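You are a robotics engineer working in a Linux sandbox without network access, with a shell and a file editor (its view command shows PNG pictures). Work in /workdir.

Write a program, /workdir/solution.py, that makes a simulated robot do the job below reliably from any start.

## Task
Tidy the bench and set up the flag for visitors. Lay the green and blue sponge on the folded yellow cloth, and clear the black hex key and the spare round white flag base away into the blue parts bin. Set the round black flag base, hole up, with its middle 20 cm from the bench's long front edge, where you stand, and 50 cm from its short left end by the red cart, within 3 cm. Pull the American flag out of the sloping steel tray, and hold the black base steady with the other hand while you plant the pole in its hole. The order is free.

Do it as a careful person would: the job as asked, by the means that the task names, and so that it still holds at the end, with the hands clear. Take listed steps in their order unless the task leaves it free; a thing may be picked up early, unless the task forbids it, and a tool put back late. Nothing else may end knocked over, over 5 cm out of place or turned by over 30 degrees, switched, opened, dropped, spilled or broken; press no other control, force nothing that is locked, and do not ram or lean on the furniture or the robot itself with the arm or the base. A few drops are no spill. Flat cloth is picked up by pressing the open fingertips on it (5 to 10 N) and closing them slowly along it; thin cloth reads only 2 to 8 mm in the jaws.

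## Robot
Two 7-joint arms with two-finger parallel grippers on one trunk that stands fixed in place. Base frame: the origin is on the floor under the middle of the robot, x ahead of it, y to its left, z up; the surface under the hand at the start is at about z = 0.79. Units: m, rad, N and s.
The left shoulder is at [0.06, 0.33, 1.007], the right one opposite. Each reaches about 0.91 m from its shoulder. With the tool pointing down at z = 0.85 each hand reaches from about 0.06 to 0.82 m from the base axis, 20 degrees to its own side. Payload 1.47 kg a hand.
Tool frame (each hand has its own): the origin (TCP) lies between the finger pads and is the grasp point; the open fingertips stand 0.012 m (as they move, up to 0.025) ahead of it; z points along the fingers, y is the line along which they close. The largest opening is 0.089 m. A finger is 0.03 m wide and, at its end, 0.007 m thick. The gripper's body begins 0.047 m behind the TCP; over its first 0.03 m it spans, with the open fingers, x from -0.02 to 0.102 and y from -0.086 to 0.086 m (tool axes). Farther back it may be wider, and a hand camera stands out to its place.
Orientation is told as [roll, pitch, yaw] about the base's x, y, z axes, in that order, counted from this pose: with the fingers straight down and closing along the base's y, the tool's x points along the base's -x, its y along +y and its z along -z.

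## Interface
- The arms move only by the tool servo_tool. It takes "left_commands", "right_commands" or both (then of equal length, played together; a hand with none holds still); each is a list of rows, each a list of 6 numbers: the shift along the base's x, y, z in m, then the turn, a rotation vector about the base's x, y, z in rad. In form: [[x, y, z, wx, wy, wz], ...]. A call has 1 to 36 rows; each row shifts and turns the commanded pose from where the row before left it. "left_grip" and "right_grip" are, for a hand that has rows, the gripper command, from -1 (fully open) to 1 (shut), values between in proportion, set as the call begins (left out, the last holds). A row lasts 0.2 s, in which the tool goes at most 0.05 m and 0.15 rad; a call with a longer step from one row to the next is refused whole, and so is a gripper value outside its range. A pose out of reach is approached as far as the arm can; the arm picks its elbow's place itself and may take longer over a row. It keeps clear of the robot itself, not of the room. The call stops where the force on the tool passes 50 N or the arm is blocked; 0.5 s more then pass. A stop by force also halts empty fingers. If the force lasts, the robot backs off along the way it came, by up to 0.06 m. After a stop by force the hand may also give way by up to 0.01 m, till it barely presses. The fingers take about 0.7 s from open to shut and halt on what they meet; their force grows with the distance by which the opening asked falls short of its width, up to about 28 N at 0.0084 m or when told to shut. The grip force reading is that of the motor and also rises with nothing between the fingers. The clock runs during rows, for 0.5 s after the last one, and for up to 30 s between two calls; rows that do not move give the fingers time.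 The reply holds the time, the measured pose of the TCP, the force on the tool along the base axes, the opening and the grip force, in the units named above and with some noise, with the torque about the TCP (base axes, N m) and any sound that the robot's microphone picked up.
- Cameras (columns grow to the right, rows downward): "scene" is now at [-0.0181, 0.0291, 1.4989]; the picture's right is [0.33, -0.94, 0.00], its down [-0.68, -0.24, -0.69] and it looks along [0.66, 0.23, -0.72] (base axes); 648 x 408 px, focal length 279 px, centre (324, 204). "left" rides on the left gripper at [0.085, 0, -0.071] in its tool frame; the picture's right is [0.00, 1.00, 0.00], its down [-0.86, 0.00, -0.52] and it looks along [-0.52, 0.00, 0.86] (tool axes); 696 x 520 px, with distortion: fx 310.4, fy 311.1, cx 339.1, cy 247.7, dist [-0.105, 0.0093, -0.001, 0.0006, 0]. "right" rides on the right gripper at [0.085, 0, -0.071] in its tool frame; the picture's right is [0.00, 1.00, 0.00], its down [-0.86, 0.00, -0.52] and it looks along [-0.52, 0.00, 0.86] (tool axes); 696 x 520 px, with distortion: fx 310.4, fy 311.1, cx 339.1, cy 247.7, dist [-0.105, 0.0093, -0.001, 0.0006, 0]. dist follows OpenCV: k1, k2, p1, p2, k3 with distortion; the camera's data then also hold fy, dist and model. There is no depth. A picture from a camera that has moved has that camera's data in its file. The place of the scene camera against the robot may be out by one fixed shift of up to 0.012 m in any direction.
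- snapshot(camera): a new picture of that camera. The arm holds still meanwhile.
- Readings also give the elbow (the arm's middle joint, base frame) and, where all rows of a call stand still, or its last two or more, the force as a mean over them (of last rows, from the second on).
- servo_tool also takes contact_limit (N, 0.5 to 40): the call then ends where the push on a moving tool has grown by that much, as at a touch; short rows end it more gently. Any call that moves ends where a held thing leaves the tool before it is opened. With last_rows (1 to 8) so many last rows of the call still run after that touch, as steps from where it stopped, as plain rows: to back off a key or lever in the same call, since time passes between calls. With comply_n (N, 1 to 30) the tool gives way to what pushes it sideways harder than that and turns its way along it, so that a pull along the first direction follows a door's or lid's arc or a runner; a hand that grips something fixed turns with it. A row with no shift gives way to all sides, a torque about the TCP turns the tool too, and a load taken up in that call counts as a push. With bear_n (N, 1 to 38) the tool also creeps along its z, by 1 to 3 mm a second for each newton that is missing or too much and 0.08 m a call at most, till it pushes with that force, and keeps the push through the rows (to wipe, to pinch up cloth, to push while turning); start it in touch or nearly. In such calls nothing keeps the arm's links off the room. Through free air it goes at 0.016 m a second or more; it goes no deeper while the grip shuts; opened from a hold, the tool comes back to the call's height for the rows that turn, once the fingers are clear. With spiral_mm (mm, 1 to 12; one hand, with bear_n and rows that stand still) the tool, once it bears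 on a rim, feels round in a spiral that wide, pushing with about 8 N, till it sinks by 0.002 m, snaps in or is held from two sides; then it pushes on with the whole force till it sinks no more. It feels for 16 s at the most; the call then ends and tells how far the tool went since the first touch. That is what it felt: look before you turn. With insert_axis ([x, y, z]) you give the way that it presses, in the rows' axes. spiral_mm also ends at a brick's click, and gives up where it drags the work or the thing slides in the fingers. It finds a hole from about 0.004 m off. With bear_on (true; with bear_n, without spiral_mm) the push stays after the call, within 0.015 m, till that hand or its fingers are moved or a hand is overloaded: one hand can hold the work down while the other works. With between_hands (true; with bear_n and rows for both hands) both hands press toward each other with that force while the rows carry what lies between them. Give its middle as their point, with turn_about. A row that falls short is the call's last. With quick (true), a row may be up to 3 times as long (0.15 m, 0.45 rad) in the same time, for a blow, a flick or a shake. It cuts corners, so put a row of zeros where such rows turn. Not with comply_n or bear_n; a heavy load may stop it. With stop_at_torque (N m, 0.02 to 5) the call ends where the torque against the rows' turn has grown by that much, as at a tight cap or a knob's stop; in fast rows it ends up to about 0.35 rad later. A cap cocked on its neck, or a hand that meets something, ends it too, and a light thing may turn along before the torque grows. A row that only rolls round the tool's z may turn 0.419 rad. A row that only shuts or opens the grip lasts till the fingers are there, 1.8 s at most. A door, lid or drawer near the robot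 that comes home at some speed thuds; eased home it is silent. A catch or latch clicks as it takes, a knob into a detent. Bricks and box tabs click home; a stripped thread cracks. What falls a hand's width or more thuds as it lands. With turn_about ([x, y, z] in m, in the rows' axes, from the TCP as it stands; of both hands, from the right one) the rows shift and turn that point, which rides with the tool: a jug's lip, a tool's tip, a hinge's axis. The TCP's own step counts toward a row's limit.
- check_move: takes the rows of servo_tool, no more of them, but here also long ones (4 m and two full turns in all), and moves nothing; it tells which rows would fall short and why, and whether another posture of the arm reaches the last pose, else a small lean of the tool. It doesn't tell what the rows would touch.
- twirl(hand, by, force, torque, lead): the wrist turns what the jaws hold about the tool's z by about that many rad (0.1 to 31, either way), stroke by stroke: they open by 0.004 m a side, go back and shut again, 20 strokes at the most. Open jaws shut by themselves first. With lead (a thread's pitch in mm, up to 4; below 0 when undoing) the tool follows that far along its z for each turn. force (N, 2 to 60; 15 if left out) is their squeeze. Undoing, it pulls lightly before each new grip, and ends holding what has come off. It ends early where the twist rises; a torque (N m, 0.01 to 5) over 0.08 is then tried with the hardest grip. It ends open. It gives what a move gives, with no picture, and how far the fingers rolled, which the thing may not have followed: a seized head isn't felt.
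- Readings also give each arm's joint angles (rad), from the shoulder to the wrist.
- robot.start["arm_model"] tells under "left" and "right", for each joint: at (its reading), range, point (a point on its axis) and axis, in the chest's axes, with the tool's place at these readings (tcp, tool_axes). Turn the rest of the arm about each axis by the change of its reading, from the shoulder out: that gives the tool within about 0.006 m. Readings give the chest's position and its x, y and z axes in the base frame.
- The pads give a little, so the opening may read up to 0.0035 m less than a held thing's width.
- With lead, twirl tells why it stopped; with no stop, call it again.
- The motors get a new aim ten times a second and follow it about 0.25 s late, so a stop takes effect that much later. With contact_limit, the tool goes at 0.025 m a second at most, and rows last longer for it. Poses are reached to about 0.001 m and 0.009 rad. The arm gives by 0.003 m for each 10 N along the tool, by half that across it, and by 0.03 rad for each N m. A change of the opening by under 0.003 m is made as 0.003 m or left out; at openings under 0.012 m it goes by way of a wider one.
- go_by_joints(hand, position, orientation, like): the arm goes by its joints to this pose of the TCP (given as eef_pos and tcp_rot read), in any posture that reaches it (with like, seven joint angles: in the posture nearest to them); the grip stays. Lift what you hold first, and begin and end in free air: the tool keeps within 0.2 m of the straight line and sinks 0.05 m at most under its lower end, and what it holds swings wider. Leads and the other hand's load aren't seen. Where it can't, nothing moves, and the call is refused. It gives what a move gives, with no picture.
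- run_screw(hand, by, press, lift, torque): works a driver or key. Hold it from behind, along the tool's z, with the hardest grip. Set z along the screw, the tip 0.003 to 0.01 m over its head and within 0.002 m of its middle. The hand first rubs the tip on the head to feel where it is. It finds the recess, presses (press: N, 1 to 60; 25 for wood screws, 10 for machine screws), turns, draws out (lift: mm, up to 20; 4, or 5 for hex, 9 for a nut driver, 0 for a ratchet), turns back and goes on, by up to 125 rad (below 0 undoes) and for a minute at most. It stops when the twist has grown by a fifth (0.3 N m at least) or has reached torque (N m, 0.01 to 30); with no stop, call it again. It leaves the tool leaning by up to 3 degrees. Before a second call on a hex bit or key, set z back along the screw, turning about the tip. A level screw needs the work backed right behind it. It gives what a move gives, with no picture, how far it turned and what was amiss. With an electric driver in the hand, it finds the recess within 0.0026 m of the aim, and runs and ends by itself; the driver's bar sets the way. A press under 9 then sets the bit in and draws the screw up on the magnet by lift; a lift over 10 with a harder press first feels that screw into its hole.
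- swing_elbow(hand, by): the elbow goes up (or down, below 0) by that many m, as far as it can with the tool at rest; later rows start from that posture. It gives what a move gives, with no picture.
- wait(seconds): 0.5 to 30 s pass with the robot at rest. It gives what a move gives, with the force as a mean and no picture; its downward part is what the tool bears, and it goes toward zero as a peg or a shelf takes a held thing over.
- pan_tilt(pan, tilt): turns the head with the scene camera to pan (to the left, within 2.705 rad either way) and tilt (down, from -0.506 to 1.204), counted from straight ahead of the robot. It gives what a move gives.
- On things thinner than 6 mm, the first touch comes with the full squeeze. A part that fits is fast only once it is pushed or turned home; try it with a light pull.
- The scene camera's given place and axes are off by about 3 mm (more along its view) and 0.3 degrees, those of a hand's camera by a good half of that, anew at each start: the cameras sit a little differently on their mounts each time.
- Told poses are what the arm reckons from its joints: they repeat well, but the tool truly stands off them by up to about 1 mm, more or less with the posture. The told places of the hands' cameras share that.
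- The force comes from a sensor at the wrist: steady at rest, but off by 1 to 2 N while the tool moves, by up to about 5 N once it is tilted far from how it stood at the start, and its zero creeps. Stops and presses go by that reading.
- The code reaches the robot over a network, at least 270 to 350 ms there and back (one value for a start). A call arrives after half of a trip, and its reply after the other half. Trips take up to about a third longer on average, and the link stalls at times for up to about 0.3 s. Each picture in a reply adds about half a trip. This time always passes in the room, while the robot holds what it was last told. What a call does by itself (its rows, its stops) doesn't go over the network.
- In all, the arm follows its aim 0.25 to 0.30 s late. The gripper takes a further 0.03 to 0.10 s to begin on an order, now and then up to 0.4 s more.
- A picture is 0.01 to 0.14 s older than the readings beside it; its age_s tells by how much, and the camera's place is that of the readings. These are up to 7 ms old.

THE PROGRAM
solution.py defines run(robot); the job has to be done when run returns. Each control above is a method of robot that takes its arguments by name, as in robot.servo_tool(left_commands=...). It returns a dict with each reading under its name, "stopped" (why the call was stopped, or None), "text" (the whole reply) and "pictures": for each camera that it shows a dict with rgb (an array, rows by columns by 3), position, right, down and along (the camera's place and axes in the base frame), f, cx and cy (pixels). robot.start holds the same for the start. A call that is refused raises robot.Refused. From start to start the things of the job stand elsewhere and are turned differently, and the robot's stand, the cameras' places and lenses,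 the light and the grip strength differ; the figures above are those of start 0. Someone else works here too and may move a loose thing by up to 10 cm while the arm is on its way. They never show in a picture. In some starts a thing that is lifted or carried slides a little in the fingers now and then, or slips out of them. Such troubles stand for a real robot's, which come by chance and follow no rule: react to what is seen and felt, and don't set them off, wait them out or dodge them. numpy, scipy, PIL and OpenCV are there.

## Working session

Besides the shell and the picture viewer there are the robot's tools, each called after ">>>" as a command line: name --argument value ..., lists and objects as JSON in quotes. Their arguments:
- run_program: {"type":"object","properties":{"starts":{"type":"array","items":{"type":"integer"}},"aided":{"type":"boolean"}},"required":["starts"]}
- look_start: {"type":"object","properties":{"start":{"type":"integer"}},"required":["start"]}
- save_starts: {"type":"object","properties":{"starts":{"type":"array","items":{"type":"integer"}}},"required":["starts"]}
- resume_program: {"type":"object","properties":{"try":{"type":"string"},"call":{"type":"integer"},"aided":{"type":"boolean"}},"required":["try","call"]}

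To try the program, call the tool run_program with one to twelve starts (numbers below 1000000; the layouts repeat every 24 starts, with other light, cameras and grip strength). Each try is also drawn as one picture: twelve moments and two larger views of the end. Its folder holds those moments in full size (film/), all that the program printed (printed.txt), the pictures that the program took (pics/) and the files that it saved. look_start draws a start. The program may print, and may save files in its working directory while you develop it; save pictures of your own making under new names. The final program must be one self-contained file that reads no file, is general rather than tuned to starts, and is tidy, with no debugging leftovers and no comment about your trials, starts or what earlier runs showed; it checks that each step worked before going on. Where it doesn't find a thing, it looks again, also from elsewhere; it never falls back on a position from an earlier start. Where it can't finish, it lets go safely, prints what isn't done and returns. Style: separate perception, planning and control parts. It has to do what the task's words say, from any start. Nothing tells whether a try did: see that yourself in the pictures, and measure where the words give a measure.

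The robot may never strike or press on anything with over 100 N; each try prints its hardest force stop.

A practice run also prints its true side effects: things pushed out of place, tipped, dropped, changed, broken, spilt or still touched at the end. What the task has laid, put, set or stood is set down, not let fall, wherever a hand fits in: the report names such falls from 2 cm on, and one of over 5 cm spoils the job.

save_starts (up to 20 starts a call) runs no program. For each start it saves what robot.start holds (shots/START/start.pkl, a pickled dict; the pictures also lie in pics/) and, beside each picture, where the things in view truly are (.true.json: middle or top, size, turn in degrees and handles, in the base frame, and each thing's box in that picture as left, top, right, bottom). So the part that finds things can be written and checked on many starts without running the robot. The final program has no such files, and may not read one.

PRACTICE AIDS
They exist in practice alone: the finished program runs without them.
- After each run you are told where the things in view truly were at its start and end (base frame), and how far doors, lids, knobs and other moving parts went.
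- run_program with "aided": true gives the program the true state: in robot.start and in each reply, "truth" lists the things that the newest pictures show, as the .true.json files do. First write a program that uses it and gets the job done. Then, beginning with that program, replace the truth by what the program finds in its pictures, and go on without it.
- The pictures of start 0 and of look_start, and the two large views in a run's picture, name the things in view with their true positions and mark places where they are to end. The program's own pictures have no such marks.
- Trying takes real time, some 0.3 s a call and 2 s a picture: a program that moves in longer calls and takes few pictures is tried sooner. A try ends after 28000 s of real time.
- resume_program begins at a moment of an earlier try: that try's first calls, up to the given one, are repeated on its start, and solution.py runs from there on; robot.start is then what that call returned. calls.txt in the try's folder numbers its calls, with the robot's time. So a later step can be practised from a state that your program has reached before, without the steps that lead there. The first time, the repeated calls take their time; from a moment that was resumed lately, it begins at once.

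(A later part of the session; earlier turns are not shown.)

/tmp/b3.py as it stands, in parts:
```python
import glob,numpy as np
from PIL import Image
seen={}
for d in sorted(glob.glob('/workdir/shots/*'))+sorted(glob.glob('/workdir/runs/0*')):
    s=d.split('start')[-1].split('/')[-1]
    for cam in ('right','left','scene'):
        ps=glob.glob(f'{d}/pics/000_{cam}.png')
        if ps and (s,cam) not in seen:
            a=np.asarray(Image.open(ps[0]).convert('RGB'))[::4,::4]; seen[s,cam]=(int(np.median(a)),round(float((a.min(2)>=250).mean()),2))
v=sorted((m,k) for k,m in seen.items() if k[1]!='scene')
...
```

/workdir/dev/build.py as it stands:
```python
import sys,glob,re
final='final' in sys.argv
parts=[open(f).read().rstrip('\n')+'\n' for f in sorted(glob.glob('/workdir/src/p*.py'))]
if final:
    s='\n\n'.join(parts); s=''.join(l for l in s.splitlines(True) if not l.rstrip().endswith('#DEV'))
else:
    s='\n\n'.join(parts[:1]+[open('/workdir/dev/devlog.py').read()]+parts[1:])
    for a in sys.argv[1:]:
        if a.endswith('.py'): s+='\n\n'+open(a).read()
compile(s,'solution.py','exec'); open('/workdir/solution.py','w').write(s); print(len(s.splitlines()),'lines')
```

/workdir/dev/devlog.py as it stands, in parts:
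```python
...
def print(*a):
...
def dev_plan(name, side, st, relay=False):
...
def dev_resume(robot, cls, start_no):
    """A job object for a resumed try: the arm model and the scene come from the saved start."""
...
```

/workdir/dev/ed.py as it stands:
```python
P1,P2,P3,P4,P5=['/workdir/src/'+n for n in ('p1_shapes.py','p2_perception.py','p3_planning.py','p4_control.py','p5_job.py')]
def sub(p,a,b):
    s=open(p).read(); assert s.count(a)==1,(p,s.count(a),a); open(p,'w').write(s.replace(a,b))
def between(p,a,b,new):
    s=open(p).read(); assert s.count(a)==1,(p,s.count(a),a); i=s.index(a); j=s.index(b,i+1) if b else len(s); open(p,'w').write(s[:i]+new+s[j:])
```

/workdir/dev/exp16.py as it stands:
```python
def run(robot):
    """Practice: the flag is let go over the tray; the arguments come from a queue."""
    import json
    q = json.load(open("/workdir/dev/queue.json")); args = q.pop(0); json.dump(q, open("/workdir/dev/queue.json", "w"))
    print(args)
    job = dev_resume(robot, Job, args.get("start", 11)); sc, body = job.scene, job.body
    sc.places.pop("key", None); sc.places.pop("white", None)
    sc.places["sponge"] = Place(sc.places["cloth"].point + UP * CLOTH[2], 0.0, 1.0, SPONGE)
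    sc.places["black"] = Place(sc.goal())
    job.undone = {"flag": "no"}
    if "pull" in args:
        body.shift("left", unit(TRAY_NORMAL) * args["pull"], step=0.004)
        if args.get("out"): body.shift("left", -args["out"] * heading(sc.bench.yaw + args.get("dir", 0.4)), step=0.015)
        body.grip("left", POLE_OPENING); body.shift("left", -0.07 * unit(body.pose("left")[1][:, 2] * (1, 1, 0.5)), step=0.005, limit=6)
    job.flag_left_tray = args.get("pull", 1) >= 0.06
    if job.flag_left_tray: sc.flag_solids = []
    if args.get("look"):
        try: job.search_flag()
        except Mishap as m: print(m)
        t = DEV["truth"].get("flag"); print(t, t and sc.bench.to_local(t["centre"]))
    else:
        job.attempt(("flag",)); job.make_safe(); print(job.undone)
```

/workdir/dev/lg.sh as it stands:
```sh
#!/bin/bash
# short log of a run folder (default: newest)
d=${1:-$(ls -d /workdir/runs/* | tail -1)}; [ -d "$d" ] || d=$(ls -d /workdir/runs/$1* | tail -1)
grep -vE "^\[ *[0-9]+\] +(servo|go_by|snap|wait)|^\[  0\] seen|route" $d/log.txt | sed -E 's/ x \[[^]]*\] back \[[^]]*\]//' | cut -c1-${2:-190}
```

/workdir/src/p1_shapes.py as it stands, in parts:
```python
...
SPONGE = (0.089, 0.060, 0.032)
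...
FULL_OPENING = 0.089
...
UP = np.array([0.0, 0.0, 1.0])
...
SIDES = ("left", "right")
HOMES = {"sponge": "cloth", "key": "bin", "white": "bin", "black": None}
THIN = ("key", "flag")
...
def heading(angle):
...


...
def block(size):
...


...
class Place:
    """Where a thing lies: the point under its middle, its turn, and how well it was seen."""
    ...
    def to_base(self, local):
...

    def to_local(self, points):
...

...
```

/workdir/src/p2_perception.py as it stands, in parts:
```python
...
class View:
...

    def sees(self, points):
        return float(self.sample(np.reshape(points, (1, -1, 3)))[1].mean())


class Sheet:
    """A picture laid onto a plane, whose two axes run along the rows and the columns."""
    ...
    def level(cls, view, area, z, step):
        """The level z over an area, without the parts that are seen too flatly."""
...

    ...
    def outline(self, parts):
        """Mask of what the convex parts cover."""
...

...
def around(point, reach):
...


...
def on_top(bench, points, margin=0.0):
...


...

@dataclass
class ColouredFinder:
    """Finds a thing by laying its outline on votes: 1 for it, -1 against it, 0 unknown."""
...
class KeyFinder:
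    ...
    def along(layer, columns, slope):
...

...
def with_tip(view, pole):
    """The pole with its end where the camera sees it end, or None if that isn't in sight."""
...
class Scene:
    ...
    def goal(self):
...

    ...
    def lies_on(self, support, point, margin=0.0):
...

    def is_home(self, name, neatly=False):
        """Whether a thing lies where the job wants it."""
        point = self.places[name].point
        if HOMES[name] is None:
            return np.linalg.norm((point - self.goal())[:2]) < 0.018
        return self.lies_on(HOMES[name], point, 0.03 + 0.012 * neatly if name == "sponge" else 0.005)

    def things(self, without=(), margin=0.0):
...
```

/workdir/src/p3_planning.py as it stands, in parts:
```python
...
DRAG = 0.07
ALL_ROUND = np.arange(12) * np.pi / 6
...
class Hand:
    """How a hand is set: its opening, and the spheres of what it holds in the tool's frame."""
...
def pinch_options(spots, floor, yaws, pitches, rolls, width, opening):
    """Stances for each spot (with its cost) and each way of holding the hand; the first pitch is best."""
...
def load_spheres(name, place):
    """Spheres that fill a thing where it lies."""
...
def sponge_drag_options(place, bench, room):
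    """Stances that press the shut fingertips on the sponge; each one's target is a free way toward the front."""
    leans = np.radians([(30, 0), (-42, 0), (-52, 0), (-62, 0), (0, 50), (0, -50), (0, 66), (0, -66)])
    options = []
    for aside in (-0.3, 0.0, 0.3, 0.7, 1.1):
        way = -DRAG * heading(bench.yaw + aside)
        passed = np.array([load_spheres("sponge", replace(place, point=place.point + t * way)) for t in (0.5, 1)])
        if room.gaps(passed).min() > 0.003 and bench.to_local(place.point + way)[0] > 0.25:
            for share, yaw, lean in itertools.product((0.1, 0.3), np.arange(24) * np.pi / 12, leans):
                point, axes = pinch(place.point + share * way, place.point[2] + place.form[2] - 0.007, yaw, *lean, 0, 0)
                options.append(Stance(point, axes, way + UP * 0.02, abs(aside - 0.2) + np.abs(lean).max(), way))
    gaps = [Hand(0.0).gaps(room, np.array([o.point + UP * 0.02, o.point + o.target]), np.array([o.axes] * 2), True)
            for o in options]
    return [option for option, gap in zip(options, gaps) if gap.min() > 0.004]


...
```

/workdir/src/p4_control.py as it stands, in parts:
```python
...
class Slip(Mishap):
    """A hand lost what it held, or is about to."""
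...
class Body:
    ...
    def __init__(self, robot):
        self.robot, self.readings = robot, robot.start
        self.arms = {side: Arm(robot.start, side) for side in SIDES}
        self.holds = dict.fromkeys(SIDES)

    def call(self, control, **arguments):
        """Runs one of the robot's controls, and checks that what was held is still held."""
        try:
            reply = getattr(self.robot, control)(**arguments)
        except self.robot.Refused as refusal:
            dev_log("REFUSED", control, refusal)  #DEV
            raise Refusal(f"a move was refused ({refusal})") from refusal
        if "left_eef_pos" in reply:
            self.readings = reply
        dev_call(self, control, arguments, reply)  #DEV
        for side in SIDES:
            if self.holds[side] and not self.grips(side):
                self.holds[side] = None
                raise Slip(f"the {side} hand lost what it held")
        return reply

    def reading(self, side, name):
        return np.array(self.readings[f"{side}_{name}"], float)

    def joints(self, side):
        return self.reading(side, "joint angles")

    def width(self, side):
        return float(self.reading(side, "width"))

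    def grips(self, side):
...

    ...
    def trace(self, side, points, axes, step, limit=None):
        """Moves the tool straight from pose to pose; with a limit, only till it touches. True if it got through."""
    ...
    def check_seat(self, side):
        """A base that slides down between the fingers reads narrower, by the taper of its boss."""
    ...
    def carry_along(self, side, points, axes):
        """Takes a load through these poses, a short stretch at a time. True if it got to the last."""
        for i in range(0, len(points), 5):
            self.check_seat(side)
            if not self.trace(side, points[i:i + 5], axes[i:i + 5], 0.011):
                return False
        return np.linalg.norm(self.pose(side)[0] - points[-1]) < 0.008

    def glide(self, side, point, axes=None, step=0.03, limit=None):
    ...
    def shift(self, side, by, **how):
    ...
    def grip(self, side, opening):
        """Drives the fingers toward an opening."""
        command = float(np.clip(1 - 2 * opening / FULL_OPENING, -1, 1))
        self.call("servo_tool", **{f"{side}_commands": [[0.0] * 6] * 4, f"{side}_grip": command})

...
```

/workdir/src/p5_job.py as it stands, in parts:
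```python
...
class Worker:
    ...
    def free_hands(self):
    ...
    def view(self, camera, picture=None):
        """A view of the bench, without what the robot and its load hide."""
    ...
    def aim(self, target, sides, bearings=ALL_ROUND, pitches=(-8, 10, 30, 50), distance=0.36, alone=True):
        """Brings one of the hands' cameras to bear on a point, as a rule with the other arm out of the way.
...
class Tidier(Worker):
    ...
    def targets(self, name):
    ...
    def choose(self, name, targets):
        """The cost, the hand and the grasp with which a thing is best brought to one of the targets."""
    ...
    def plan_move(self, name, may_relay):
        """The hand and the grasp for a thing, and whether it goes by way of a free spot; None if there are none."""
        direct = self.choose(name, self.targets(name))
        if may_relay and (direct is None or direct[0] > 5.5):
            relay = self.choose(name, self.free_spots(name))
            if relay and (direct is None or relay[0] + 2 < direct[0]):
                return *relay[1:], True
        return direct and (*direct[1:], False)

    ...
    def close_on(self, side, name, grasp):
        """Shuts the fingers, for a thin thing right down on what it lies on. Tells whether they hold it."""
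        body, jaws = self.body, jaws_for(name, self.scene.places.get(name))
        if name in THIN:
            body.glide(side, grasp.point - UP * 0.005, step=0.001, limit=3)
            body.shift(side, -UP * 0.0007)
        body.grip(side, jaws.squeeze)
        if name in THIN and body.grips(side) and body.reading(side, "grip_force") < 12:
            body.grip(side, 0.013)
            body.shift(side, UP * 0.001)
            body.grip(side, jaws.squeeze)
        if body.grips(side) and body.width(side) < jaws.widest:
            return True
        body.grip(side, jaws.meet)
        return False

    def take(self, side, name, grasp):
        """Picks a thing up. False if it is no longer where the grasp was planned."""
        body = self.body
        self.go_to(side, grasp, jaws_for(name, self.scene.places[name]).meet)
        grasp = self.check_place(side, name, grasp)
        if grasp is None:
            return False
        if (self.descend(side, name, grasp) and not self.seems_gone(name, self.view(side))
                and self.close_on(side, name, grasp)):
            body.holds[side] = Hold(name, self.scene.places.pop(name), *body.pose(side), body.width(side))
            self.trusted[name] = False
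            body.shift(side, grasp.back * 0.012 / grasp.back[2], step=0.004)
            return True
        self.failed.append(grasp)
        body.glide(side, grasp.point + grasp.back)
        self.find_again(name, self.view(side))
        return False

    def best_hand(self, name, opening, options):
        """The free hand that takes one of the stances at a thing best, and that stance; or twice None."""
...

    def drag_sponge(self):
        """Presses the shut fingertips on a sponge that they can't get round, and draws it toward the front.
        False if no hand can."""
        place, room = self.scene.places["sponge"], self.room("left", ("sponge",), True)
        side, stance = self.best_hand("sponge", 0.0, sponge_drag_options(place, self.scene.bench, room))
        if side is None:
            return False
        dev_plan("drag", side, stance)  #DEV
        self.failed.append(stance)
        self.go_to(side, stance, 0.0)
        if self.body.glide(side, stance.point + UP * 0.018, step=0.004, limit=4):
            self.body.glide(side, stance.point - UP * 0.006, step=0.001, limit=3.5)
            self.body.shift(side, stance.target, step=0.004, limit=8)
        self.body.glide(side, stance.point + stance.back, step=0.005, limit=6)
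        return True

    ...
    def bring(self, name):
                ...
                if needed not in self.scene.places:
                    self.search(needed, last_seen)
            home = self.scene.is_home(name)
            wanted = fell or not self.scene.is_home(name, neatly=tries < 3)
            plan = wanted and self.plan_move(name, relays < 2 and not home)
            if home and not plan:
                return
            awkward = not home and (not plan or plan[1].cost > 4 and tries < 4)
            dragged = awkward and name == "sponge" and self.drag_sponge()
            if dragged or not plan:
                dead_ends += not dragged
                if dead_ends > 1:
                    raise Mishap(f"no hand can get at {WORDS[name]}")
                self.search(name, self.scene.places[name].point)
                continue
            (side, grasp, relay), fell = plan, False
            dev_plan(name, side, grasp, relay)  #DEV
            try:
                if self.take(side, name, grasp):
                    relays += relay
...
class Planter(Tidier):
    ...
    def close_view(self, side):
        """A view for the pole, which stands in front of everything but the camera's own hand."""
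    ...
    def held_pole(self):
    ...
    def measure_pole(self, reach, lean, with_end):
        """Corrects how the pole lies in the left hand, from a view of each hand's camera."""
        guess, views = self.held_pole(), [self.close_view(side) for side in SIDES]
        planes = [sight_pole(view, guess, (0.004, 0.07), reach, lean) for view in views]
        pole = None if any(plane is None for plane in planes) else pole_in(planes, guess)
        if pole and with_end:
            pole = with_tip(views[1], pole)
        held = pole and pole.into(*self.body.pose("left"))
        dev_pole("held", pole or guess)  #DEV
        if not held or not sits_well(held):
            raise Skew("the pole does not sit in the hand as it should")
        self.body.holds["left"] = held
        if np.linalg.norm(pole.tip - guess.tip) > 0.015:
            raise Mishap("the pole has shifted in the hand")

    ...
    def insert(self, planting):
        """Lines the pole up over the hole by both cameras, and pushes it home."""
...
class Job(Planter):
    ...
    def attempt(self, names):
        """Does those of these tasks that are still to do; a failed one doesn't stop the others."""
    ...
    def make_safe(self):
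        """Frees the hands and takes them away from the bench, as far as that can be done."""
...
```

View /tmp/m.png

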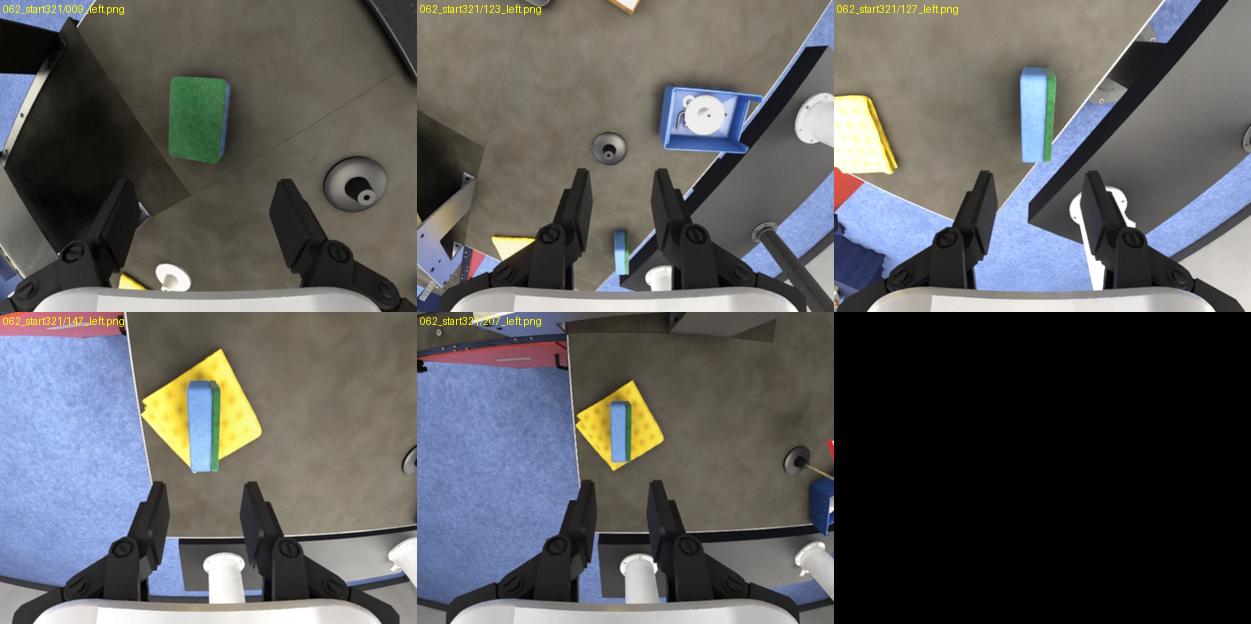

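```bash
cd /workdir; grep -n "^def on_top" -A6 src/*.py; grep -n "def outline" -A10 src/p2_perception.py; grep -n "def over" -A4 src/p2_perception.py; cat > /tmp/e.py <<'EOF'
import sys; sys.path.insert(0,'/workdir/dev')
from ed import *
sub(P4,'''        self.holds = dict.fromkeys(SIDES)
''','''        self.holds = dict.fromkeys(SIDES)
        self.asked = dict.fromkeys(SIDES, 0.0)
''')
sub(P4,'''            if self.holds[side] and not self.grips(side):
                self.holds[side] = None
                raise Slip(f"the {side} hand lost what it held")
        return reply
''','''            if self.holds[side] and not self.grips(side):
                self.tighten(side)
        return reply

    def tighten(self, side):
        """Shuts the fingers further on a load that seems lost, since it may only have slid."""
        hold, self.holds[side] = self.holds[side], None
        self.grip(side, self.asked[side] - 0.01)
        if not self.grips(side):
            self.grip(side, 0.03)
            raise Slip(f"the {side} hand lost what it held")
        self.holds[side] = hold
''')
sub(P4,'''        command = float(np.clip(1 - 2 * opening / FULL_OPENING, -1, 1))
''','''        self.asked[side] = opening
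        command = float(np.clip(1 - 2 * opening / FULL_OPENING, -1, 1))
''')
sub(P4,'''        for i in range(0, len(points), 5):
            self.check_seat(side)
            if not self.trace(side, points[i:i + 5], axes[i:i + 5], 0.011):
                return False
''','''        for i in range(0, len(points), 5):
            through = self.trace(side, points[i:i + 5], axes[i:i + 5], 0.011)
            self.check_seat(side)
            if not through:
                return False
''')
sub(P5,'''            body.shift(side, grasp.back * 0.012 / grasp.back[2], step=0.004)
            return True''','''            body.shift(side, grasp.back * 0.012 / grasp.back[2], step=0.004)
            body.check_seat(side)
            return True''')
sub(P5,'''        body.grip(side, jaws.squeeze)
        if name in THIN and body.grips''','''        body.grip(side, jaws.squeeze)
        if name == "sponge" and body.reading(side, "grip_force") < 8:
            body.grip(side, 0.7 * jaws.squeeze)
        if name in THIN and body.grips''')
between(P5,'    def drag_sponge(self):','        dev_plan("drag"','''    def sponge_pushes(self, awkward):
        """The stances that tip a sponge on edge over, or else those that draw an awkward one toward the front."""
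        place, bench, room = self.scene.places["sponge"], self.scene.bench, self.room("left", ("sponge",), True)
        side = self.scene.on_edge("sponge") and self.aim(place.point, self.free_hands())
        options = toppling_options(place, self.scene.green_side(self.view(side)), bench, room) if side else []
        return sponge_drag_options(place, bench, room) if awkward and not options else options

    def push_sponge(self, options):
        """Sets the shut fingertips down on the sponge or beside it, and moves them along. False if no hand can."""
        side, stance = self.best_hand("sponge", 0.0, options)
        if side is None:
            return False
''')
sub(P5,'''            dragged = awkward and name == "sponge" and self.drag_sponge()
            if dragged or not plan:
                dead_ends += not dragged
''','''            pushed = name == "sponge" and self.push_sponge(self.sponge_pushes(awkward))
            if pushed or not plan:
                dead_ends += not pushed
''')
sub(P5,'''        direct = self.choose(name, self.targets(name))
''','''        direct = None if may_relay and self.scene.on_edge(name) else self.choose(name, self.targets(name))
''')
sub(P2,'''        return self.lies_on(HOMES[name], point, 0.03 + 0.012 * neatly if name == "sponge" else 0.005)
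''','''        margin = 0.03 + 0.012 * neatly if name == "sponge" else 0.005
        return self.lies_on(HOMES[name], point, margin) and not self.on_edge(name)

    def on_edge(self, name):
        return name == "sponge" and self.places[name].form != SPONGE

    def green_side(self, view):
        """The level direction in which the green face of a sponge on edge looks."""
        place = self.places["sponge"]
        sheet = Sheet.level(view, around(place.point, 0.06), place.point[2] + place.form[2], 0.0015)
        near = sheet.clear & sheet.outline([place.to_base(block(np.add(place.form, (0, 0.01, 0))))])
        across = place.to_local(sheet.points)[..., 1]
        green, blue = (np.mean([0, *across[near & colour(sheet)]]) for colour in (is_green, is_blue))
        return heading(place.yaw + np.copysign(np.pi / 2, green - blue))
''')
between(P3,'    gaps = [Hand(0.0).gaps(room, np.array([o.point + UP * 0.02','@dataclass\nclass Hold','''    return free_pushes(options, room)


def toppling_options(place, green, bench, room):
    """Stances from which the shut fingertips push a sponge on edge over, so that its green side comes up."""
    length, thickness, height = place.form
    lying = Place(place.point - green * (thickness + height) / 2, place.yaw, form=(length, height, thickness))
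    spheres = load_spheres("sponge", lying)
    if room.gaps(spheres[None])[0] < 0.005 or not on_top(bench, spheres[:, :3], 0.04).all():
        return []
    options = pinch_options([(place.point + 0.045 * green, 0.0)], place.point[2] + height - 0.008, ALL_ROUND,
                            (0, 20, -20), (0,), 0.0, 0.0)
    return free_pushes([replace(option, target=-DRAG * green) for option in options], room)


def free_pushes(options, room):
    """Those stances from which the shut hand has room to go on by the stance's target."""
    gaps = [Hand(0.0).gaps(room, np.array([o.point + UP * 0.02, o.point + o.target]), np.array([o.axes] * 2), True)
            for o in options]
    return [option for option, gap in zip(options, gaps) if gap.min() > 0.004]


''')
EOF
python3 /tmp/e.py; grep -n "def dev_resume" -A28 dev/devlog.py; cat > dev/exp17.py <<'EOF'
def run(robot):
    """Practice: go on with the sponge from a resumed state."""
    job = dev_resume(robot, Job, 9); sc = job.scene
    for n in ("key", "white", "sponge"): sc.places.pop(n, None)
    sc.places["black"] = Place(sc.goal())
    job.undone = {"sponge": "no"}
    job.attempt(("sponge",)); job.make_safe(); print(job.undone, sc.places.get("sponge"))
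EOF
python3 dev/build.py dev/exp17.py; grep -E "^\[ *(11[5-9]|12[0-3])\] " runs/062_start321/log.txt | cut -c1-120; sed -n 116,124p runs/062_start321/calls.txt | cut -c1-100
```

```text
src/p2_perception.py:213:def on_top(bench, points, margin=0.0):
src/p2_perception.py-214-    local = bench.to_local(points)
src/p2_perception.py-215-    return ((local[..., 0] > margin) & (local[..., 0] < BENCH_DEPTH - margin)
src/p2_perception.py-216-            & (local[..., 1] < -margin) & (local[..., 1] > margin - BENCH_LENGTH))
src/p2_perception.py-217-
src/p2_perception.py-218-
src/p2_perception.py-219-def in_front(points):
147:    def outline(self, parts):
148-        """Mask of what the convex parts cover."""
149-        mask = np.zeros(self.clear.shape, np.uint8)
150-        for part in parts:
151-            cells = np.clip(self.cells(part)[:, ::-1], -3000, 3000)
152-            cv2.fillConvexPoly(mask, cv2.convexHull(np.round(cells * 16).astype(np.int32)), 1, shift=4)
153-        return mask > 0
154-
155-    def blobs(self, mask, least_area):
156-        """Middles of the patches of a mask, the largest first."""
157-        mask = cv2.morphologyEx(mask.astype(np.uint8), cv2.MORPH_OPEN, square(3))
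163:    def over(self, bench, margin=0.0):
164-        """Which cells have the bench's top behind them."""
165-        return on_top(bench, self.view.cast(self.points, BENCH_Z), margin)
166-
167-
48:def dev_resume(robot, cls, start_no):
49-    """A job object for a resumed try: the arm model and the scene come from the saved start."""
50-    class Fake:
51-        Refused = robot.Refused
52-        start = _pickle.load(open(f"/workdir/shots/{start_no}/start.pkl", "rb"))
53-    job = cls(Fake()); pictures = [Fake.start["pictures"][s] for s in SIDES]
54-    job.scene = Scene(job.bench_from(dict(zip(SIDES, pictures))))
55-    job.notice(FINDERS, [job.view(s, p) for s, p in zip(SIDES, pictures)])
56-    job.body.robot = robot; job.body.call("wait", seconds=0.5)
57-    return job
58-def dev_pole(what, pole):
59-    t = DEV["truth"].get("flag")
60-    dev_log("pole", what, pole.tip, pole.axis, "centre", pole.at(0.139), "truth", t and (t["centre"], t.get("tilt")), DEV["truth"].get("hole", {}).get("top"))
61-def dev_trace(trouble):
62-    import traceback
63-    if not isinstance(trouble, Mishap): print("CRASH", traceback.format_exc())
2786 lines
[115]    servo l {'left_grip': -0.08} p [0.5361 0.394  0.8649] w 0.0481 gf 0.1 F [0.5 0.5 0.6] t 293.9 cpu 40  
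[116]    servo l  p [0.5362 0.3942 0.8952] w 0.0481 gf 0.2 F [0.4 0.5 0.6] t 295.6 cpu 40  
[117]    servo l  p [0.5354 0.3933 0.9844] w 0.0481 gf 0.1 F [0.3 0.4 0.2] t 297.0 cpu 40  
[118]    snap left
[118] rate cloth 0.8988953379516944
[118] seen sponge [0.5394 0.3918 0.808 ] yaw 2 q 0.90 (0.089, 0.032, 0.06) err [-2.6 -1.2] tyaw None tilt None
[119]    go_by l  p [0.6285 0.3369 1.1283] w 0.0481 gf 0.1 F [0.  0.5 0.6] t 300.9 cpu 41  
[120]    snap left
[120] pole line rival 0.0107 0.0517 0.45 seen 0.115 off -0.0156 slope -0.007
[121]    go_by l  p [0.5758 0.2486 1.106 ] w 0.0481 gf 0.2 F [0.4 0.6 0.5] t 303.8 cpu 41  
[122]    snap left
[122] pole line rival 0.0059 0.039 0.34 seen 0.115 off -0.0097 slope -0.003
[122] pole in tray [0.7275 0.2007 0.947 ] [-0.0063  0.2571  0.9664] centre [0.7266 0.2365 1.0813] truth ([0.728, 0.232, 
[122] PLAN pole left  cost 0.78 [0.7189 0.2263 1.0512] z [ 0.72  0.01 -0.69] x [-0.64 -0.36 -0.68] back [-0.0631 -0.0013
[123]    servo l {'left_grip': 0.24} p [0.576  0.2486 1.1061] w 0.0339 gf 0.1 F [0.4 0.6 0.4] t 308.4 cpu 43  
116 295.6 s servo_tool
117 297.0 s servo_tool
118 297.4 s snapshot
119 300.9 s go_by_joints
120 301.3 s snapshot
121 303.8 s go_by_joints
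122 304.1 s snapshot
123 308.4 s servo_tool
124 314.9 s go_by_joints
```

>>> resume_program --try "062_start321" --call 118 --aided true

```text
start 321: the program ran to its end; ended at 321 s after 8 calls; force stops 0; side effects: sponge tipped; picture: runs/063_start321/film.png
truly, at the start (base frame, m): sponge middle [0.783, 0.025, 0.806]; folded cleaning cloth middle [0.533, 0.395, 0.8], turned -147.0 degrees; flag desk stand middle [0.613, -0.084, 0.806], turned -86.0 degrees; demo bench top [0.64, -0.21, 0.79], turned -90.0 degrees; small american flag middle [0.728, 0.232, 1.081], turned 124.0 degrees; black stand's hole top [0.613, -0.084, 0.797], turned -86.0 degrees; flag desk stand middle [0.58, 0.252, 0.806], turned -90.0 degrees; parts bin middle [0.354, -0.173, 0.822], turned -63.0 degrees; hex key middle [0.37, 0.24, 0.792], turned 73.0 degrees; flag cloth middle [0.747, 0.291, 1.105], its own corners [[0.725, 0.239, 1.092], [0.757, 0.33, 1.024], [0.829, 0.296, 1.088], [0.726, 0.264, 1.189]], 35% lying open
truly, at the end (base frame, m): sponge middle [0.542, 0.393, 0.843]; folded cleaning cloth middle [0.533, 0.395, 0.8], turned -147.0 degrees; flag desk stand middle [0.466, -0.024, 0.806], turned -85.0 degrees; demo bench top [0.64, -0.21, 0.79], turned -90.0 degrees; small american flag middle [0.728, 0.232, 1.081], turned 124.0 degrees; black stand's hole top [0.466, -0.024, 0.797], turned -85.0 degrees; flag desk stand middle [0.355, -0.178, 0.821], turned 158.0 degrees; parts bin middle [0.354, -0.173, 0.822], turned -63.0 degrees; hex key middle [0.344, -0.165, 0.796], turned 28.0 degrees
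truly, parts that move: kitchen scale tare button slides from 0 (shut) to 2 (open) mm: -0 at the start, -0 to -0 on the way, -0 at the end; turntable plate turns from 0 (shut) to 360 (open) degrees: 0 at the start, 0 to 0 on the way, 0 at the end; button slides from 0 (shut) to 2 (open) mm: -0 at the start, -0 to -0 on the way, -0 at the end
{} Place(point=array([0.5399, 0.4146, 0.808 ]), yaw=np.float64(0.005436064669163573), quality=np.float64(0.9194126074498568), form=(0.089, 0.06, 0.032))
```

```bash
cd /workdir; dev/lg.sh 063 170 | tail -32
```

```text
[  4] seen sponge None
[  7] seen sponge [0.5399 0.4146 0.808 ] yaw 0 q 0.92 (0.089, 0.06, 0.032) err [-2.1 21.6] tyaw None tilt None
[  8] PRINT {} Place(point=array([0.5399, 0.4146, 0.808 ]), yaw=np.float64(0.005436064669163573), quality=np.float64(0.9194126074498568), form=(0.089, 0.06, 0.032))
```

```bash
cd /workdir; sed -i 's/^    job.undone = {"sponge": "no"}/    job.undone = {"sponge": "no"}; job.notice(["sponge"], [job.view("left")])/' dev/exp17.py; python3 dev/build.py dev/exp17.py
```

```text
2786 lines
```

>>> resume_program --try "062_start321" --call 118 --aided true

```text
start 321: the program ran to its end; ended at 465 s after 67 calls; force stops 0; side effects: none; picture: runs/064_start321/film.png
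truly, at the start (base frame, m): sponge middle [0.783, 0.025, 0.806]; folded cleaning cloth middle [0.533, 0.395, 0.8], turned -147.0 degrees; flag desk stand middle [0.613, -0.084, 0.806], turned -86.0 degrees; demo bench top [0.64, -0.21, 0.79], turned -90.0 degrees; small american flag middle [0.728, 0.232, 1.081], turned 124.0 degrees; black stand's hole top [0.613, -0.084, 0.797], turned -86.0 degrees; flag desk stand middle [0.58, 0.252, 0.806], turned -90.0 degrees; parts bin middle [0.354, -0.173, 0.822], turned -63.0 degrees; hex key middle [0.37, 0.24, 0.792], turned 73.0 degrees; flag cloth middle [0.747, 0.291, 1.105], its own corners [[0.725, 0.239, 1.092], [0.757, 0.33, 1.024], [0.829, 0.296, 1.088], [0.726, 0.264, 1.189]], 35% lying open
truly, at the end (base frame, m): sponge middle [0.528, 0.391, 0.826]; folded cleaning cloth middle [0.533, 0.395, 0.8], turned -147.0 degrees; flag desk stand middle [0.466, -0.024, 0.806], turned -85.0 degrees; demo bench top [0.64, -0.21, 0.79], turned -90.0 degrees; small american flag middle [0.728, 0.232, 1.081], turned 124.0 degrees; black stand's hole top [0.466, -0.024, 0.797], turned -85.0 degrees; flag desk stand middle [0.355, -0.178, 0.821], turned 158.0 degrees; parts bin middle [0.354, -0.173, 0.822], turned -63.0 degrees; hex key middle [0.344, -0.165, 0.796], turned 28.0 degrees
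truly, parts that move: kitchen scale tare button slides from 0 (shut) to 2 (open) mm: -0 at the start, -0 to -0 on the way, -0 at the end; button slides from 0 (shut) to 2 (open) mm: -0 at the start, -0 to -0 on the way, -0 at the end
{} Place(point=array([0.5291, 0.3921, 0.808 ]), yaw=np.float64(3.141630554861509), quality=np.float64(0.9220064724919094), form=(0.089, 0.06, 0.032))
```

```bash
cd /workdir; dev/lg.sh 064 170 | tail -32
```

```text
[  2] seen sponge [0.5398 0.3921 0.808 ] yaw 1 q 0.89 (0.089, 0.032, 0.06) err [-2.2 -0.9] tyaw None tilt None
[  4] PLAN sponge left relay cost 0.0 [0.5398 0.3921 0.8632] z [ 0.  0. -1.] q [-0.13  0.04 -0.    1.97  0.    1.13 -0.11]
[  7] seen sponge [0.5397 0.3921 0.808 ] yaw 1 q 0.89 (0.089, 0.032, 0.06) err [-2.3 -0.9] tyaw None tilt None
[ 10] rate sponge 0.9373905429071804
[ 12] PLAN sponge low left  cost 0.31 [0.6117 0.0051 0.8467] z [ 0.  0. -1.] q [ 0.53  0.62 -0.    1.18 -0.    1.34  0.01]
[ 18] arrived at [ 0.35  0.67  0.26  1.33 -0.18  1.16  0.11]
[ 21] set down at -0.002
[ 25] seen sponge None
[ 27] seen bin [ 0.3492 -0.1766  0.79  ] yaw 208 q 0.93 None err [-4.8 -3.6] tyaw -63.0 tilt 0
[ 27] seen cloth [0.5295 0.3931 0.79  ] yaw 34 q 0.92 None err [-3.5 -1.9] tyaw -147.0 tilt 0
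[ 27] seen sponge [0.6089 0.0059 0.79  ] yaw -31 q 0.87 (0.089, 0.032, 0.06) err [-4.1  1.9] tyaw None tilt None
[ 29] PLAN drag right  cost 0.0 [ 0.5861 -0.0328  0.8665] z [ 0.  0. -1.] q [ 0.51  0.46  0.    1.4  -0.    1.28 -0.01]
[ 40] seen cloth [0.5288 0.3894 0.79  ] yaw 33 q 0.91 None err [-4.2 -5.6] tyaw -147.0 tilt 0
[ 40] seen sponge [0.6376 0.0453 0.79  ] yaw 149 q 0.90 (0.089, 0.06, 0.032) err [0.6 0.3] tyaw None tilt None
[ 40] PLAN sponge left  cost 0.0 [0.6376 0.0453 0.8154] z [ 0.  0. -1.] q [ 0.46  0.65 -0.    1.25  0.    1.24 -0.09]
[ 47] seen sponge [0.638  0.0451 0.79  ] yaw 149 q 0.92 (0.089, 0.06, 0.032) err [1.  0.1] tyaw None tilt None
[ 50] rate sponge 0.9694656488549618
[ 52] PLAN sponge low left  cost 0.17 [0.5288 0.3903 0.8365] z [ 0. -0. -1.] q [-0.13  0.02 -0.    2.05  0.    1.07 -0.13]
[ 57] arrived at [ 0.12  0.14 -0.25  2.19  0.05  0.8  -0.16]
[ 58] rate cloth 0.82319255547602
[ 61] set down at 0.0048
[ 65] rate cloth 0.8367299675775822
[ 65] seen sponge [0.5291 0.3921 0.808 ] yaw 180 q 0.92 (0.089, 0.06, 0.032) err [1.1 1.1] tyaw None tilt None
[ 67] PRINT {} Place(point=array([0.5291, 0.3921, 0.808 ]), yaw=np.float64(3.141630554861509), quality=np.float64(0.9220064724919094), form=(0.089, 0.06, 0.032))
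```

>>> save_starts --starts '[360,361,362,363,364,365,366,367,368,369,370,371,384,385,386,387,388,389,390,391]'

```text
shots/360: start.pkl, pics/000_scene.true.json, pics/000_right.true.json, pics/000_left.true.json
shots/361: start.pkl, pics/000_scene.true.json, pics/000_right.true.json, pics/000_left.true.json
shots/362: start.pkl, pics/000_scene.true.json, pics/000_right.true.json, pics/000_left.true.json
shots/363: start.pkl, pics/000_scene.true.json, pics/000_right.true.json, pics/000_left.true.json
shots/364: start.pkl, pics/000_scene.true.json, pics/000_right.true.json, pics/000_left.true.json
shots/365: start.pkl, pics/000_scene.true.json, pics/000_right.true.json, pics/000_left.true.json
shots/366: start.pkl, pics/000_scene.true.json, pics/000_right.true.json, pics/000_left.true.json
shots/367: start.pkl, pics/000_scene.true.json, pics/000_right.true.json, pics/000_left.true.json
shots/368: start.pkl, pics/000_scene.true.json, pics/000_right.true.json, pics/000_left.true.json
shots/369: start.pkl, pics/000_scene.true.json, pics/000_right.true.json, pics/000_left.true.json
shots/370: start.pkl, pics/000_scene.true.json, pics/000_right.true.json, pics/000_left.true.json
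shots/371: start.pkl, pics/000_scene.true.json, pics/000_right.true.json, pics/000_left.true.json
shots/384: start.pkl, pics/000_scene.true.json, pics/000_right.true.json, pics/000_left.true.json
shots/385: start.pkl, pics/000_scene.true.json, pics/000_right.true.json, pics/000_left.true.json
shots/386: start.pkl, pics/000_scene.true.json, pics/000_right.true.json, pics/000_left.true.json
shots/387: start.pkl, pics/000_scene.true.json, pics/000_right.true.json, pics/000_left.true.json
shots/388: start.pkl, pics/000_scene.true.json, pics/000_right.true.json, pics/000_left.true.json
shots/389: start.pkl, pics/000_scene.true.json, pics/000_right.true.json, pics/000_left.true.json
shots/390: start.pkl, pics/000_scene.true.json, pics/000_right.true.json, pics/000_left.true.json
shots/391: start.pkl, pics/000_scene.true.json, pics/000_right.true.json, pics/000_left.true.json
```

>>> save_starts --starts '[392,393,394,395,408,409,410,411,412,413,414,415,416,417,418,419,432,433,434,435]'

```text
shots/392: start.pkl, pics/000_scene.true.json, pics/000_right.true.json, pics/000_left.true.json
shots/393: start.pkl, pics/000_scene.true.json, pics/000_right.true.json, pics/000_left.true.json
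shots/394: start.pkl, pics/000_scene.true.json, pics/000_right.true.json, pics/000_left.true.json
shots/395: start.pkl, pics/000_scene.true.json, pics/000_right.true.json, pics/000_left.true.json
shots/408: start.pkl, pics/000_scene.true.json, pics/000_right.true.json, pics/000_left.true.json
shots/409: start.pkl, pics/000_scene.true.json, pics/000_right.true.json, pics/000_left.true.json
shots/410: start.pkl, pics/000_scene.true.json, pics/000_right.true.json, pics/000_left.true.json
shots/411: start.pkl, pics/000_scene.true.json, pics/000_right.true.json, pics/000_left.true.json
shots/412: start.pkl, pics/000_scene.true.json, pics/000_right.true.json, pics/000_left.true.json
shots/413: start.pkl, pics/000_scene.true.json, pics/000_right.true.json, pics/000_left.true.json
shots/414: start.pkl, pics/000_scene.true.json, pics/000_right.true.json, pics/000_left.true.json
shots/415: start.pkl, pics/000_scene.true.json, pics/000_right.true.json, pics/000_left.true.json
shots/416: start.pkl, pics/000_scene.true.json, pics/000_right.true.json, pics/000_left.true.json
shots/417: start.pkl, pics/000_scene.true.json, pics/000_right.true.json, pics/000_left.true.json
shots/418: start.pkl, pics/000_scene.true.json, pics/000_right.true.json, pics/000_left.true.json
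shots/419: start.pkl, pics/000_scene.true.json, pics/000_right.true.json, pics/000_left.true.json
shots/432: start.pkl, pics/000_scene.true.json, pics/000_right.true.json, pics/000_left.true.json
shots/433: start.pkl, pics/000_scene.true.json, pics/000_right.true.json, pics/000_left.true.json
shots/434: start.pkl, pics/000_scene.true.json, pics/000_right.true.json, pics/000_left.true.json
shots/435: start.pkl, pics/000_scene.true.json, pics/000_right.true.json, pics/000_left.true.json
```

>>> save_starts --starts '[436,437,438,439,440,441,442,443,456,457,458,459,460,461,462,463,464,465,466,467]'

```text
shots/436: start.pkl, pics/000_scene.true.json, pics/000_right.true.json, pics/000_left.true.json
shots/437: start.pkl, pics/000_scene.true.json, pics/000_right.true.json, pics/000_left.true.json
shots/438: start.pkl, pics/000_scene.true.json, pics/000_right.true.json, pics/000_left.true.json
shots/439: start.pkl, pics/000_scene.true.json, pics/000_right.true.json, pics/000_left.true.json
shots/440: start.pkl, pics/000_scene.true.json, pics/000_right.true.json, pics/000_left.true.json
shots/441: start.pkl, pics/000_scene.true.json, pics/000_right.true.json, pics/000_left.true.json
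shots/442: start.pkl, pics/000_scene.true.json, pics/000_right.true.json, pics/000_left.true.json
shots/443: start.pkl, pics/000_scene.true.json, pics/000_right.true.json, pics/000_left.true.json
shots/456: start.pkl, pics/000_scene.true.json, pics/000_right.true.json, pics/000_left.true.json
shots/457: start.pkl, pics/000_scene.true.json, pics/000_right.true.json, pics/000_left.true.json
shots/458: start.pkl, pics/000_scene.true.json, pics/000_right.true.json, pics/000_left.true.json
shots/459: start.pkl, pics/000_scene.true.json, pics/000_right.true.json, pics/000_left.true.json
shots/460: start.pkl, pics/000_scene.true.json, pics/000_right.true.json, pics/000_left.true.json
shots/461: start.pkl, pics/000_scene.true.json, pics/000_right.true.json, pics/000_left.true.json
shots/462: start.pkl, pics/000_scene.true.json, pics/000_right.true.json, pics/000_left.true.json
shots/463: start.pkl, pics/000_scene.true.json, pics/000_right.true.json, pics/000_left.true.json
shots/464: start.pkl, pics/000_scene.true.json, pics/000_right.true.json, pics/000_left.true.json
shots/465: start.pkl, pics/000_scene.true.json, pics/000_right.true.json, pics/000_left.true.json
shots/466: start.pkl, pics/000_scene.true.json, pics/000_right.true.json, pics/000_left.true.json
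shots/467: start.pkl, pics/000_scene.true.json, pics/000_right.true.json, pics/000_left.true.json
```

>>> save_starts --starts '[480,481,482,483,484,485,486,487,488,489,490,491,504,505,506,507,508,509,510,511]'

```text
shots/480: start.pkl, pics/000_scene.true.json, pics/000_right.true.json, pics/000_left.true.json
shots/481: start.pkl, pics/000_scene.true.json, pics/000_right.true.json, pics/000_left.true.json
shots/482: start.pkl, pics/000_scene.true.json, pics/000_right.true.json, pics/000_left.true.json
shots/483: start.pkl, pics/000_scene.true.json, pics/000_right.true.json, pics/000_left.true.json
shots/484: start.pkl, pics/000_scene.true.json, pics/000_right.true.json, pics/000_left.true.json
shots/485: start.pkl, pics/000_scene.true.json, pics/000_right.true.json, pics/000_left.true.json
shots/486: start.pkl, pics/000_scene.true.json, pics/000_right.true.json, pics/000_left.true.json
shots/487: start.pkl, pics/000_scene.true.json, pics/000_right.true.json, pics/000_left.true.json
shots/488: start.pkl, pics/000_scene.true.json, pics/000_right.true.json, pics/000_left.true.json
shots/489: start.pkl, pics/000_scene.true.json, pics/000_right.true.json, pics/000_left.true.json
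shots/490: start.pkl, pics/000_scene.true.json, pics/000_right.true.json, pics/000_left.true.json
shots/491: start.pkl, pics/000_scene.true.json, pics/000_right.true.json, pics/000_left.true.json
shots/504: start.pkl, pics/000_scene.true.json, pics/000_right.true.json, pics/000_left.true.json
shots/505: start.pkl, pics/000_scene.true.json, pics/000_right.true.json, pics/000_left.true.json
shots/506: start.pkl, pics/000_scene.true.json, pics/000_right.true.json, pics/000_left.true.json
shots/507: start.pkl, pics/000_scene.true.json, pics/000_right.true.json, pics/000_left.true.json
shots/508: start.pkl, pics/000_scene.true.json, pics/000_right.true.json, pics/000_left.true.json
shots/509: start.pkl, pics/000_scene.true.json, pics/000_right.true.json, pics/000_left.true.json
shots/510: start.pkl, pics/000_scene.true.json, pics/000_right.true.json, pics/000_left.true.json
shots/511: start.pkl, pics/000_scene.true.json, pics/000_right.true.json, pics/000_left.true.json
```

>>> save_starts --starts '[512,513,514,515,528,529,530,531,532,533,534,535,536,537,538,539,552,553,554,315]'

```text
shots/512: start.pkl, pics/000_scene.true.json, pics/000_right.true.json, pics/000_left.true.json
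shots/513: start.pkl, pics/000_scene.true.json, pics/000_right.true.json, pics/000_left.true.json
shots/514: start.pkl, pics/000_scene.true.json, pics/000_right.true.json, pics/000_left.true.json
shots/515: start.pkl, pics/000_scene.true.json, pics/000_right.true.json, pics/000_left.true.json
shots/528: start.pkl, pics/000_scene.true.json, pics/000_right.true.json, pics/000_left.true.json
shots/529: start.pkl, pics/000_scene.true.json, pics/000_right.true.json, pics/000_left.true.json
shots/530: start.pkl, pics/000_scene.true.json, pics/000_right.true.json, pics/000_left.true.json
shots/531: start.pkl, pics/000_scene.true.json, pics/000_right.true.json, pics/000_left.true.json
shots/532: start.pkl, pics/000_scene.true.json, pics/000_right.true.json, pics/000_left.true.json
shots/533: start.pkl, pics/000_scene.true.json, pics/000_right.true.json, pics/000_left.true.json
shots/534: start.pkl, pics/000_scene.true.json, pics/000_right.true.json, pics/000_left.true.json
shots/535: start.pkl, pics/000_scene.true.json, pics/000_right.true.json, pics/000_left.true.json
shots/536: start.pkl, pics/000_scene.true.json, pics/000_right.true.json, pics/000_left.true.json
shots/537: start.pkl, pics/000_scene.true.json, pics/000_right.true.json, pics/000_left.true.json
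shots/538: start.pkl, pics/000_scene.true.json, pics/000_right.true.json, pics/000_left.true.json
shots/539: start.pkl, pics/000_scene.true.json, pics/000_right.true.json, pics/000_left.true.json
shots/552: start.pkl, pics/000_scene.true.json, pics/000_right.true.json, pics/000_left.true.json
shots/553: start.pkl, pics/000_scene.true.json, pics/000_right.true.json, pics/000_left.true.json
shots/554: start.pkl, pics/000_scene.true.json, pics/000_right.true.json, pics/000_left.true.json
shots/315: start.pkl, pics/000_scene.true.json, pics/000_right.true.json, pics/000_left.true.json
```

```bash
cd /workdir; python3 /tmp/b3.py | cut -c1-700
```

```text
510
[((65, 0.0), ('386', 'left')), ((66, 0.0), ('149', 'right')), ((67, 0.0), ('5', 'right')), ((68, 0.0), ('130', 'left')), ((72, 0.0), ('480', 'left')), ((73, 0.0), ('196', 'left')), ((73, 0.0), ('242', 'left')), ((73, 0.0), ('26', 'left')), ((73, 0.0), ('26', 'right')), ((73, 0.0), ('314', 'right')), ((73, 0.01), ('149', 'left')), ((74, 0.0), ('122', 'left'))]
[((125, 0.01), ('24', 'right')), ((125, 0.02), ('103', 'right')), ((126, 0.01), ('466', 'left')), ((126, 0.02), ('79', 'left')), ((128, 0.03), ('385', 'left')), ((129, 0.0), ('490', 'right')), ((129, 0.01), ('505', 'right')), ((130, 0.01), ('490', 'left')), ((130, 0.02), ('267', 'right')), ((131, 0.0), ('418', 'left')), ((131, 0.01), ('250', 'right')), ((132, 0.01), ('298', 'left')), ((133, 0.01), ('538', 'right')), ((135, 0.03), ('505', 'left')), ((136, 0.01), ('322', 'right')), ((238, 0.29), ('315', 'right'))]
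[ 73.    78.    88.25  99.   108.   122.   131.  ]
[((65, 0.0), ('170', 'scene')), ((69, 0.0), ('317', 'scene')), ((69, 0.01), ('485', 'scene')), ((70, 0.0), ('101', 'scene'))] [((123, 0.05), ('226', 'scene')), ((125, 0.12), ('531', 'scene')), ((126, 0.02), ('49', 'scene')), ((126, 0.04), ('34', 'scene')), ((126, 0.04), ('440', 'scene')), ((136, 0.04), ('394', 'scene'))]
```

```bash
cd /workdir; sed -n '/^def with_tip/,/^def /p;/^def pole_in/,/^def /p' src/p2_perception.py; cat > /tmp/e.py <<'EOF'
import sys; sys.path.insert(0,'/workdir/dev')
from ed import *
sub(P2,'''    def sees(self, points):''','''    def is_dazzled(self):
        return np.mean(self.rgb.min(-1) > 245) > 0.2

    def sees(self, points):''')
sub(P5,'''        """Corrects how the pole lies in the left hand, from a view of each hand's camera."""
        guess, views = self.held_pole(), [self.close_view(side) for side in SIDES]
''','''        """Corrects how the pole lies in the left hand, from a view of each hand's camera that isn't dazzled."""
        guess, views = self.held_pole(), [self.close_view(side) for side in SIDES]
        views = [view for view in views if not view.is_dazzled()] or views
''')
sub(P5,'with_tip(views[1], pole)','with_tip(views[-1], pole)')
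EOF
python3 /tmp/e.py; echo '[{"start":315}]' > dev/queue.json; python3 dev/build.py dev/exp16.py; grep -nE "^\[14[0-9]\]" runs/062_start315/log.txt | cut -c1-130 | head -20
```

```text
def pole_in(planes, guess):
    """The pole nearest to the guess that lies in all these planes."""
    tip, upper = (nearest_in(planes, guess.at(distance)) for distance in (0.0, POLE_GRIP))
    return replace(guess, tip=tip, axis=unit(upper - tip))


def sideways_slope(layer):
def with_tip(view, pole):
    """The pole with its end where the camera sees it end, or None if that isn't in sight."""
    sheet = Sheet.facing(view, pole.tip, pole.axis, (0.11, 0.02), 0.0005)
    strength = rod_strength(sheet)[:, 18:23].max(1)
    full = np.percentile(strength, 80)
    row = np.argmin(np.cumsum((strength - 0.55 * full) * sheet.clear[:, 20]))
    dev_log("tip", round(float(full), 2), round((row + 1) * sheet.step - 0.055, 4), "".join(str(int(min(s, 0.99) * 10)) if c else "." for s, c in zip(strength[::3], sheet.clear[::3, 20])))  #DEV
    if full < 0.2 or not 6 < row < len(strength) - 20 or not sheet.clear[row - 6:row + 12, 20].all():
        return None
    sight = abs(unit(view.position - pole.tip) @ pole.axis)
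    near_rim = POLE_RADIUS * sight / np.sqrt(1 - sight ** 2)
    return replace(pole, tip=pole.at((row + 1) * sheet.step - 0.055 + near_rim))


def find_swung_pole(view, before, point, axes):
2805 lines
220:[140]    servo l {'contact_limit': 2.5} p [ 0.373  -0.1364  0.8514] w 0.0179 gf 27.5 F [ 0.4 -0.1 -0.1] t 346.2 cpu 44 STOP st
221:[140] set down at 0.0089
222:[141]    servo l {'left_grip': 0.1} p [ 0.3731 -0.1363  0.8515] w 0.04 gf 0.0 F [ 0.   0.  -0.2] t 348.1 cpu 44  
223:[142]    servo l  p [ 0.3735 -0.1371  0.8817] w 0.04 gf 0.1 F [-0.1 -0.3 -0.4] t 349.9 cpu 44  
224:[143]    servo l  p [ 0.3719 -0.1365  0.9615] w 0.04 gf 0.1 F [-0.2  0.2 -0.6] t 351.4 cpu 44  
225:[144]    snap left
226:[144] rate bin 0.8882062041060992
227:[144] seen white [ 0.3715 -0.1341  0.804 ] yaw 0 q 0.89 None err [-3.5  6.9] tyaw 108.0 tilt 15
228:[145]    go_by l  p [0.6785 0.2855 1.1281] w 0.04 gf 0.0 F [ 0.3 -0.1 -0.2] t 355.7 cpu 45  
229:[146]    snap left
230:[146] pole line rival 0.0094 0.048 0.42 seen 0.115 off -0.0162 slope 0.0
231:[147]    go_by l  p [0.6381 0.1953 1.1283] w 0.04 gf 0.1 F [ 0.1 -1.1 -0.6] t 362.4 cpu 45  
232:[148]    snap left
233:[148] pole line rival 0.008 0.0541 0.47 seen 0.115 off -0.011 slope -0.007
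234:[148] pole in tray [0.7772 0.148  0.9475] [0.0106 0.2515 0.9678] centre [0.7787 0.1829 1.082 ] truth ([0.778, 0.182, 1.081], 1
235:[148] PLAN pole left  cost 0.75 [0.7704 0.1729 1.052 ] z [ 0.71  0.02 -0.7 ] x [-0.65 -0.35 -0.67] back [-0.0627 -0.0015  0.03
236:[149]    servo l {'left_grip': 0.24} p [0.6382 0.1954 1.1282] w 0.034 gf 0.1 F [ 0.2 -1.  -0.5] t 366.3 cpu 47  
```

```bash
cd /workdir; sed -i 's/args.get("pull", 1) >= 0.06/args.get("pull", args.get("left", 0)) >= 0.06/' dev/exp16.py; python3 dev/build.py dev/exp16.py
```

```text
2805 lines
```

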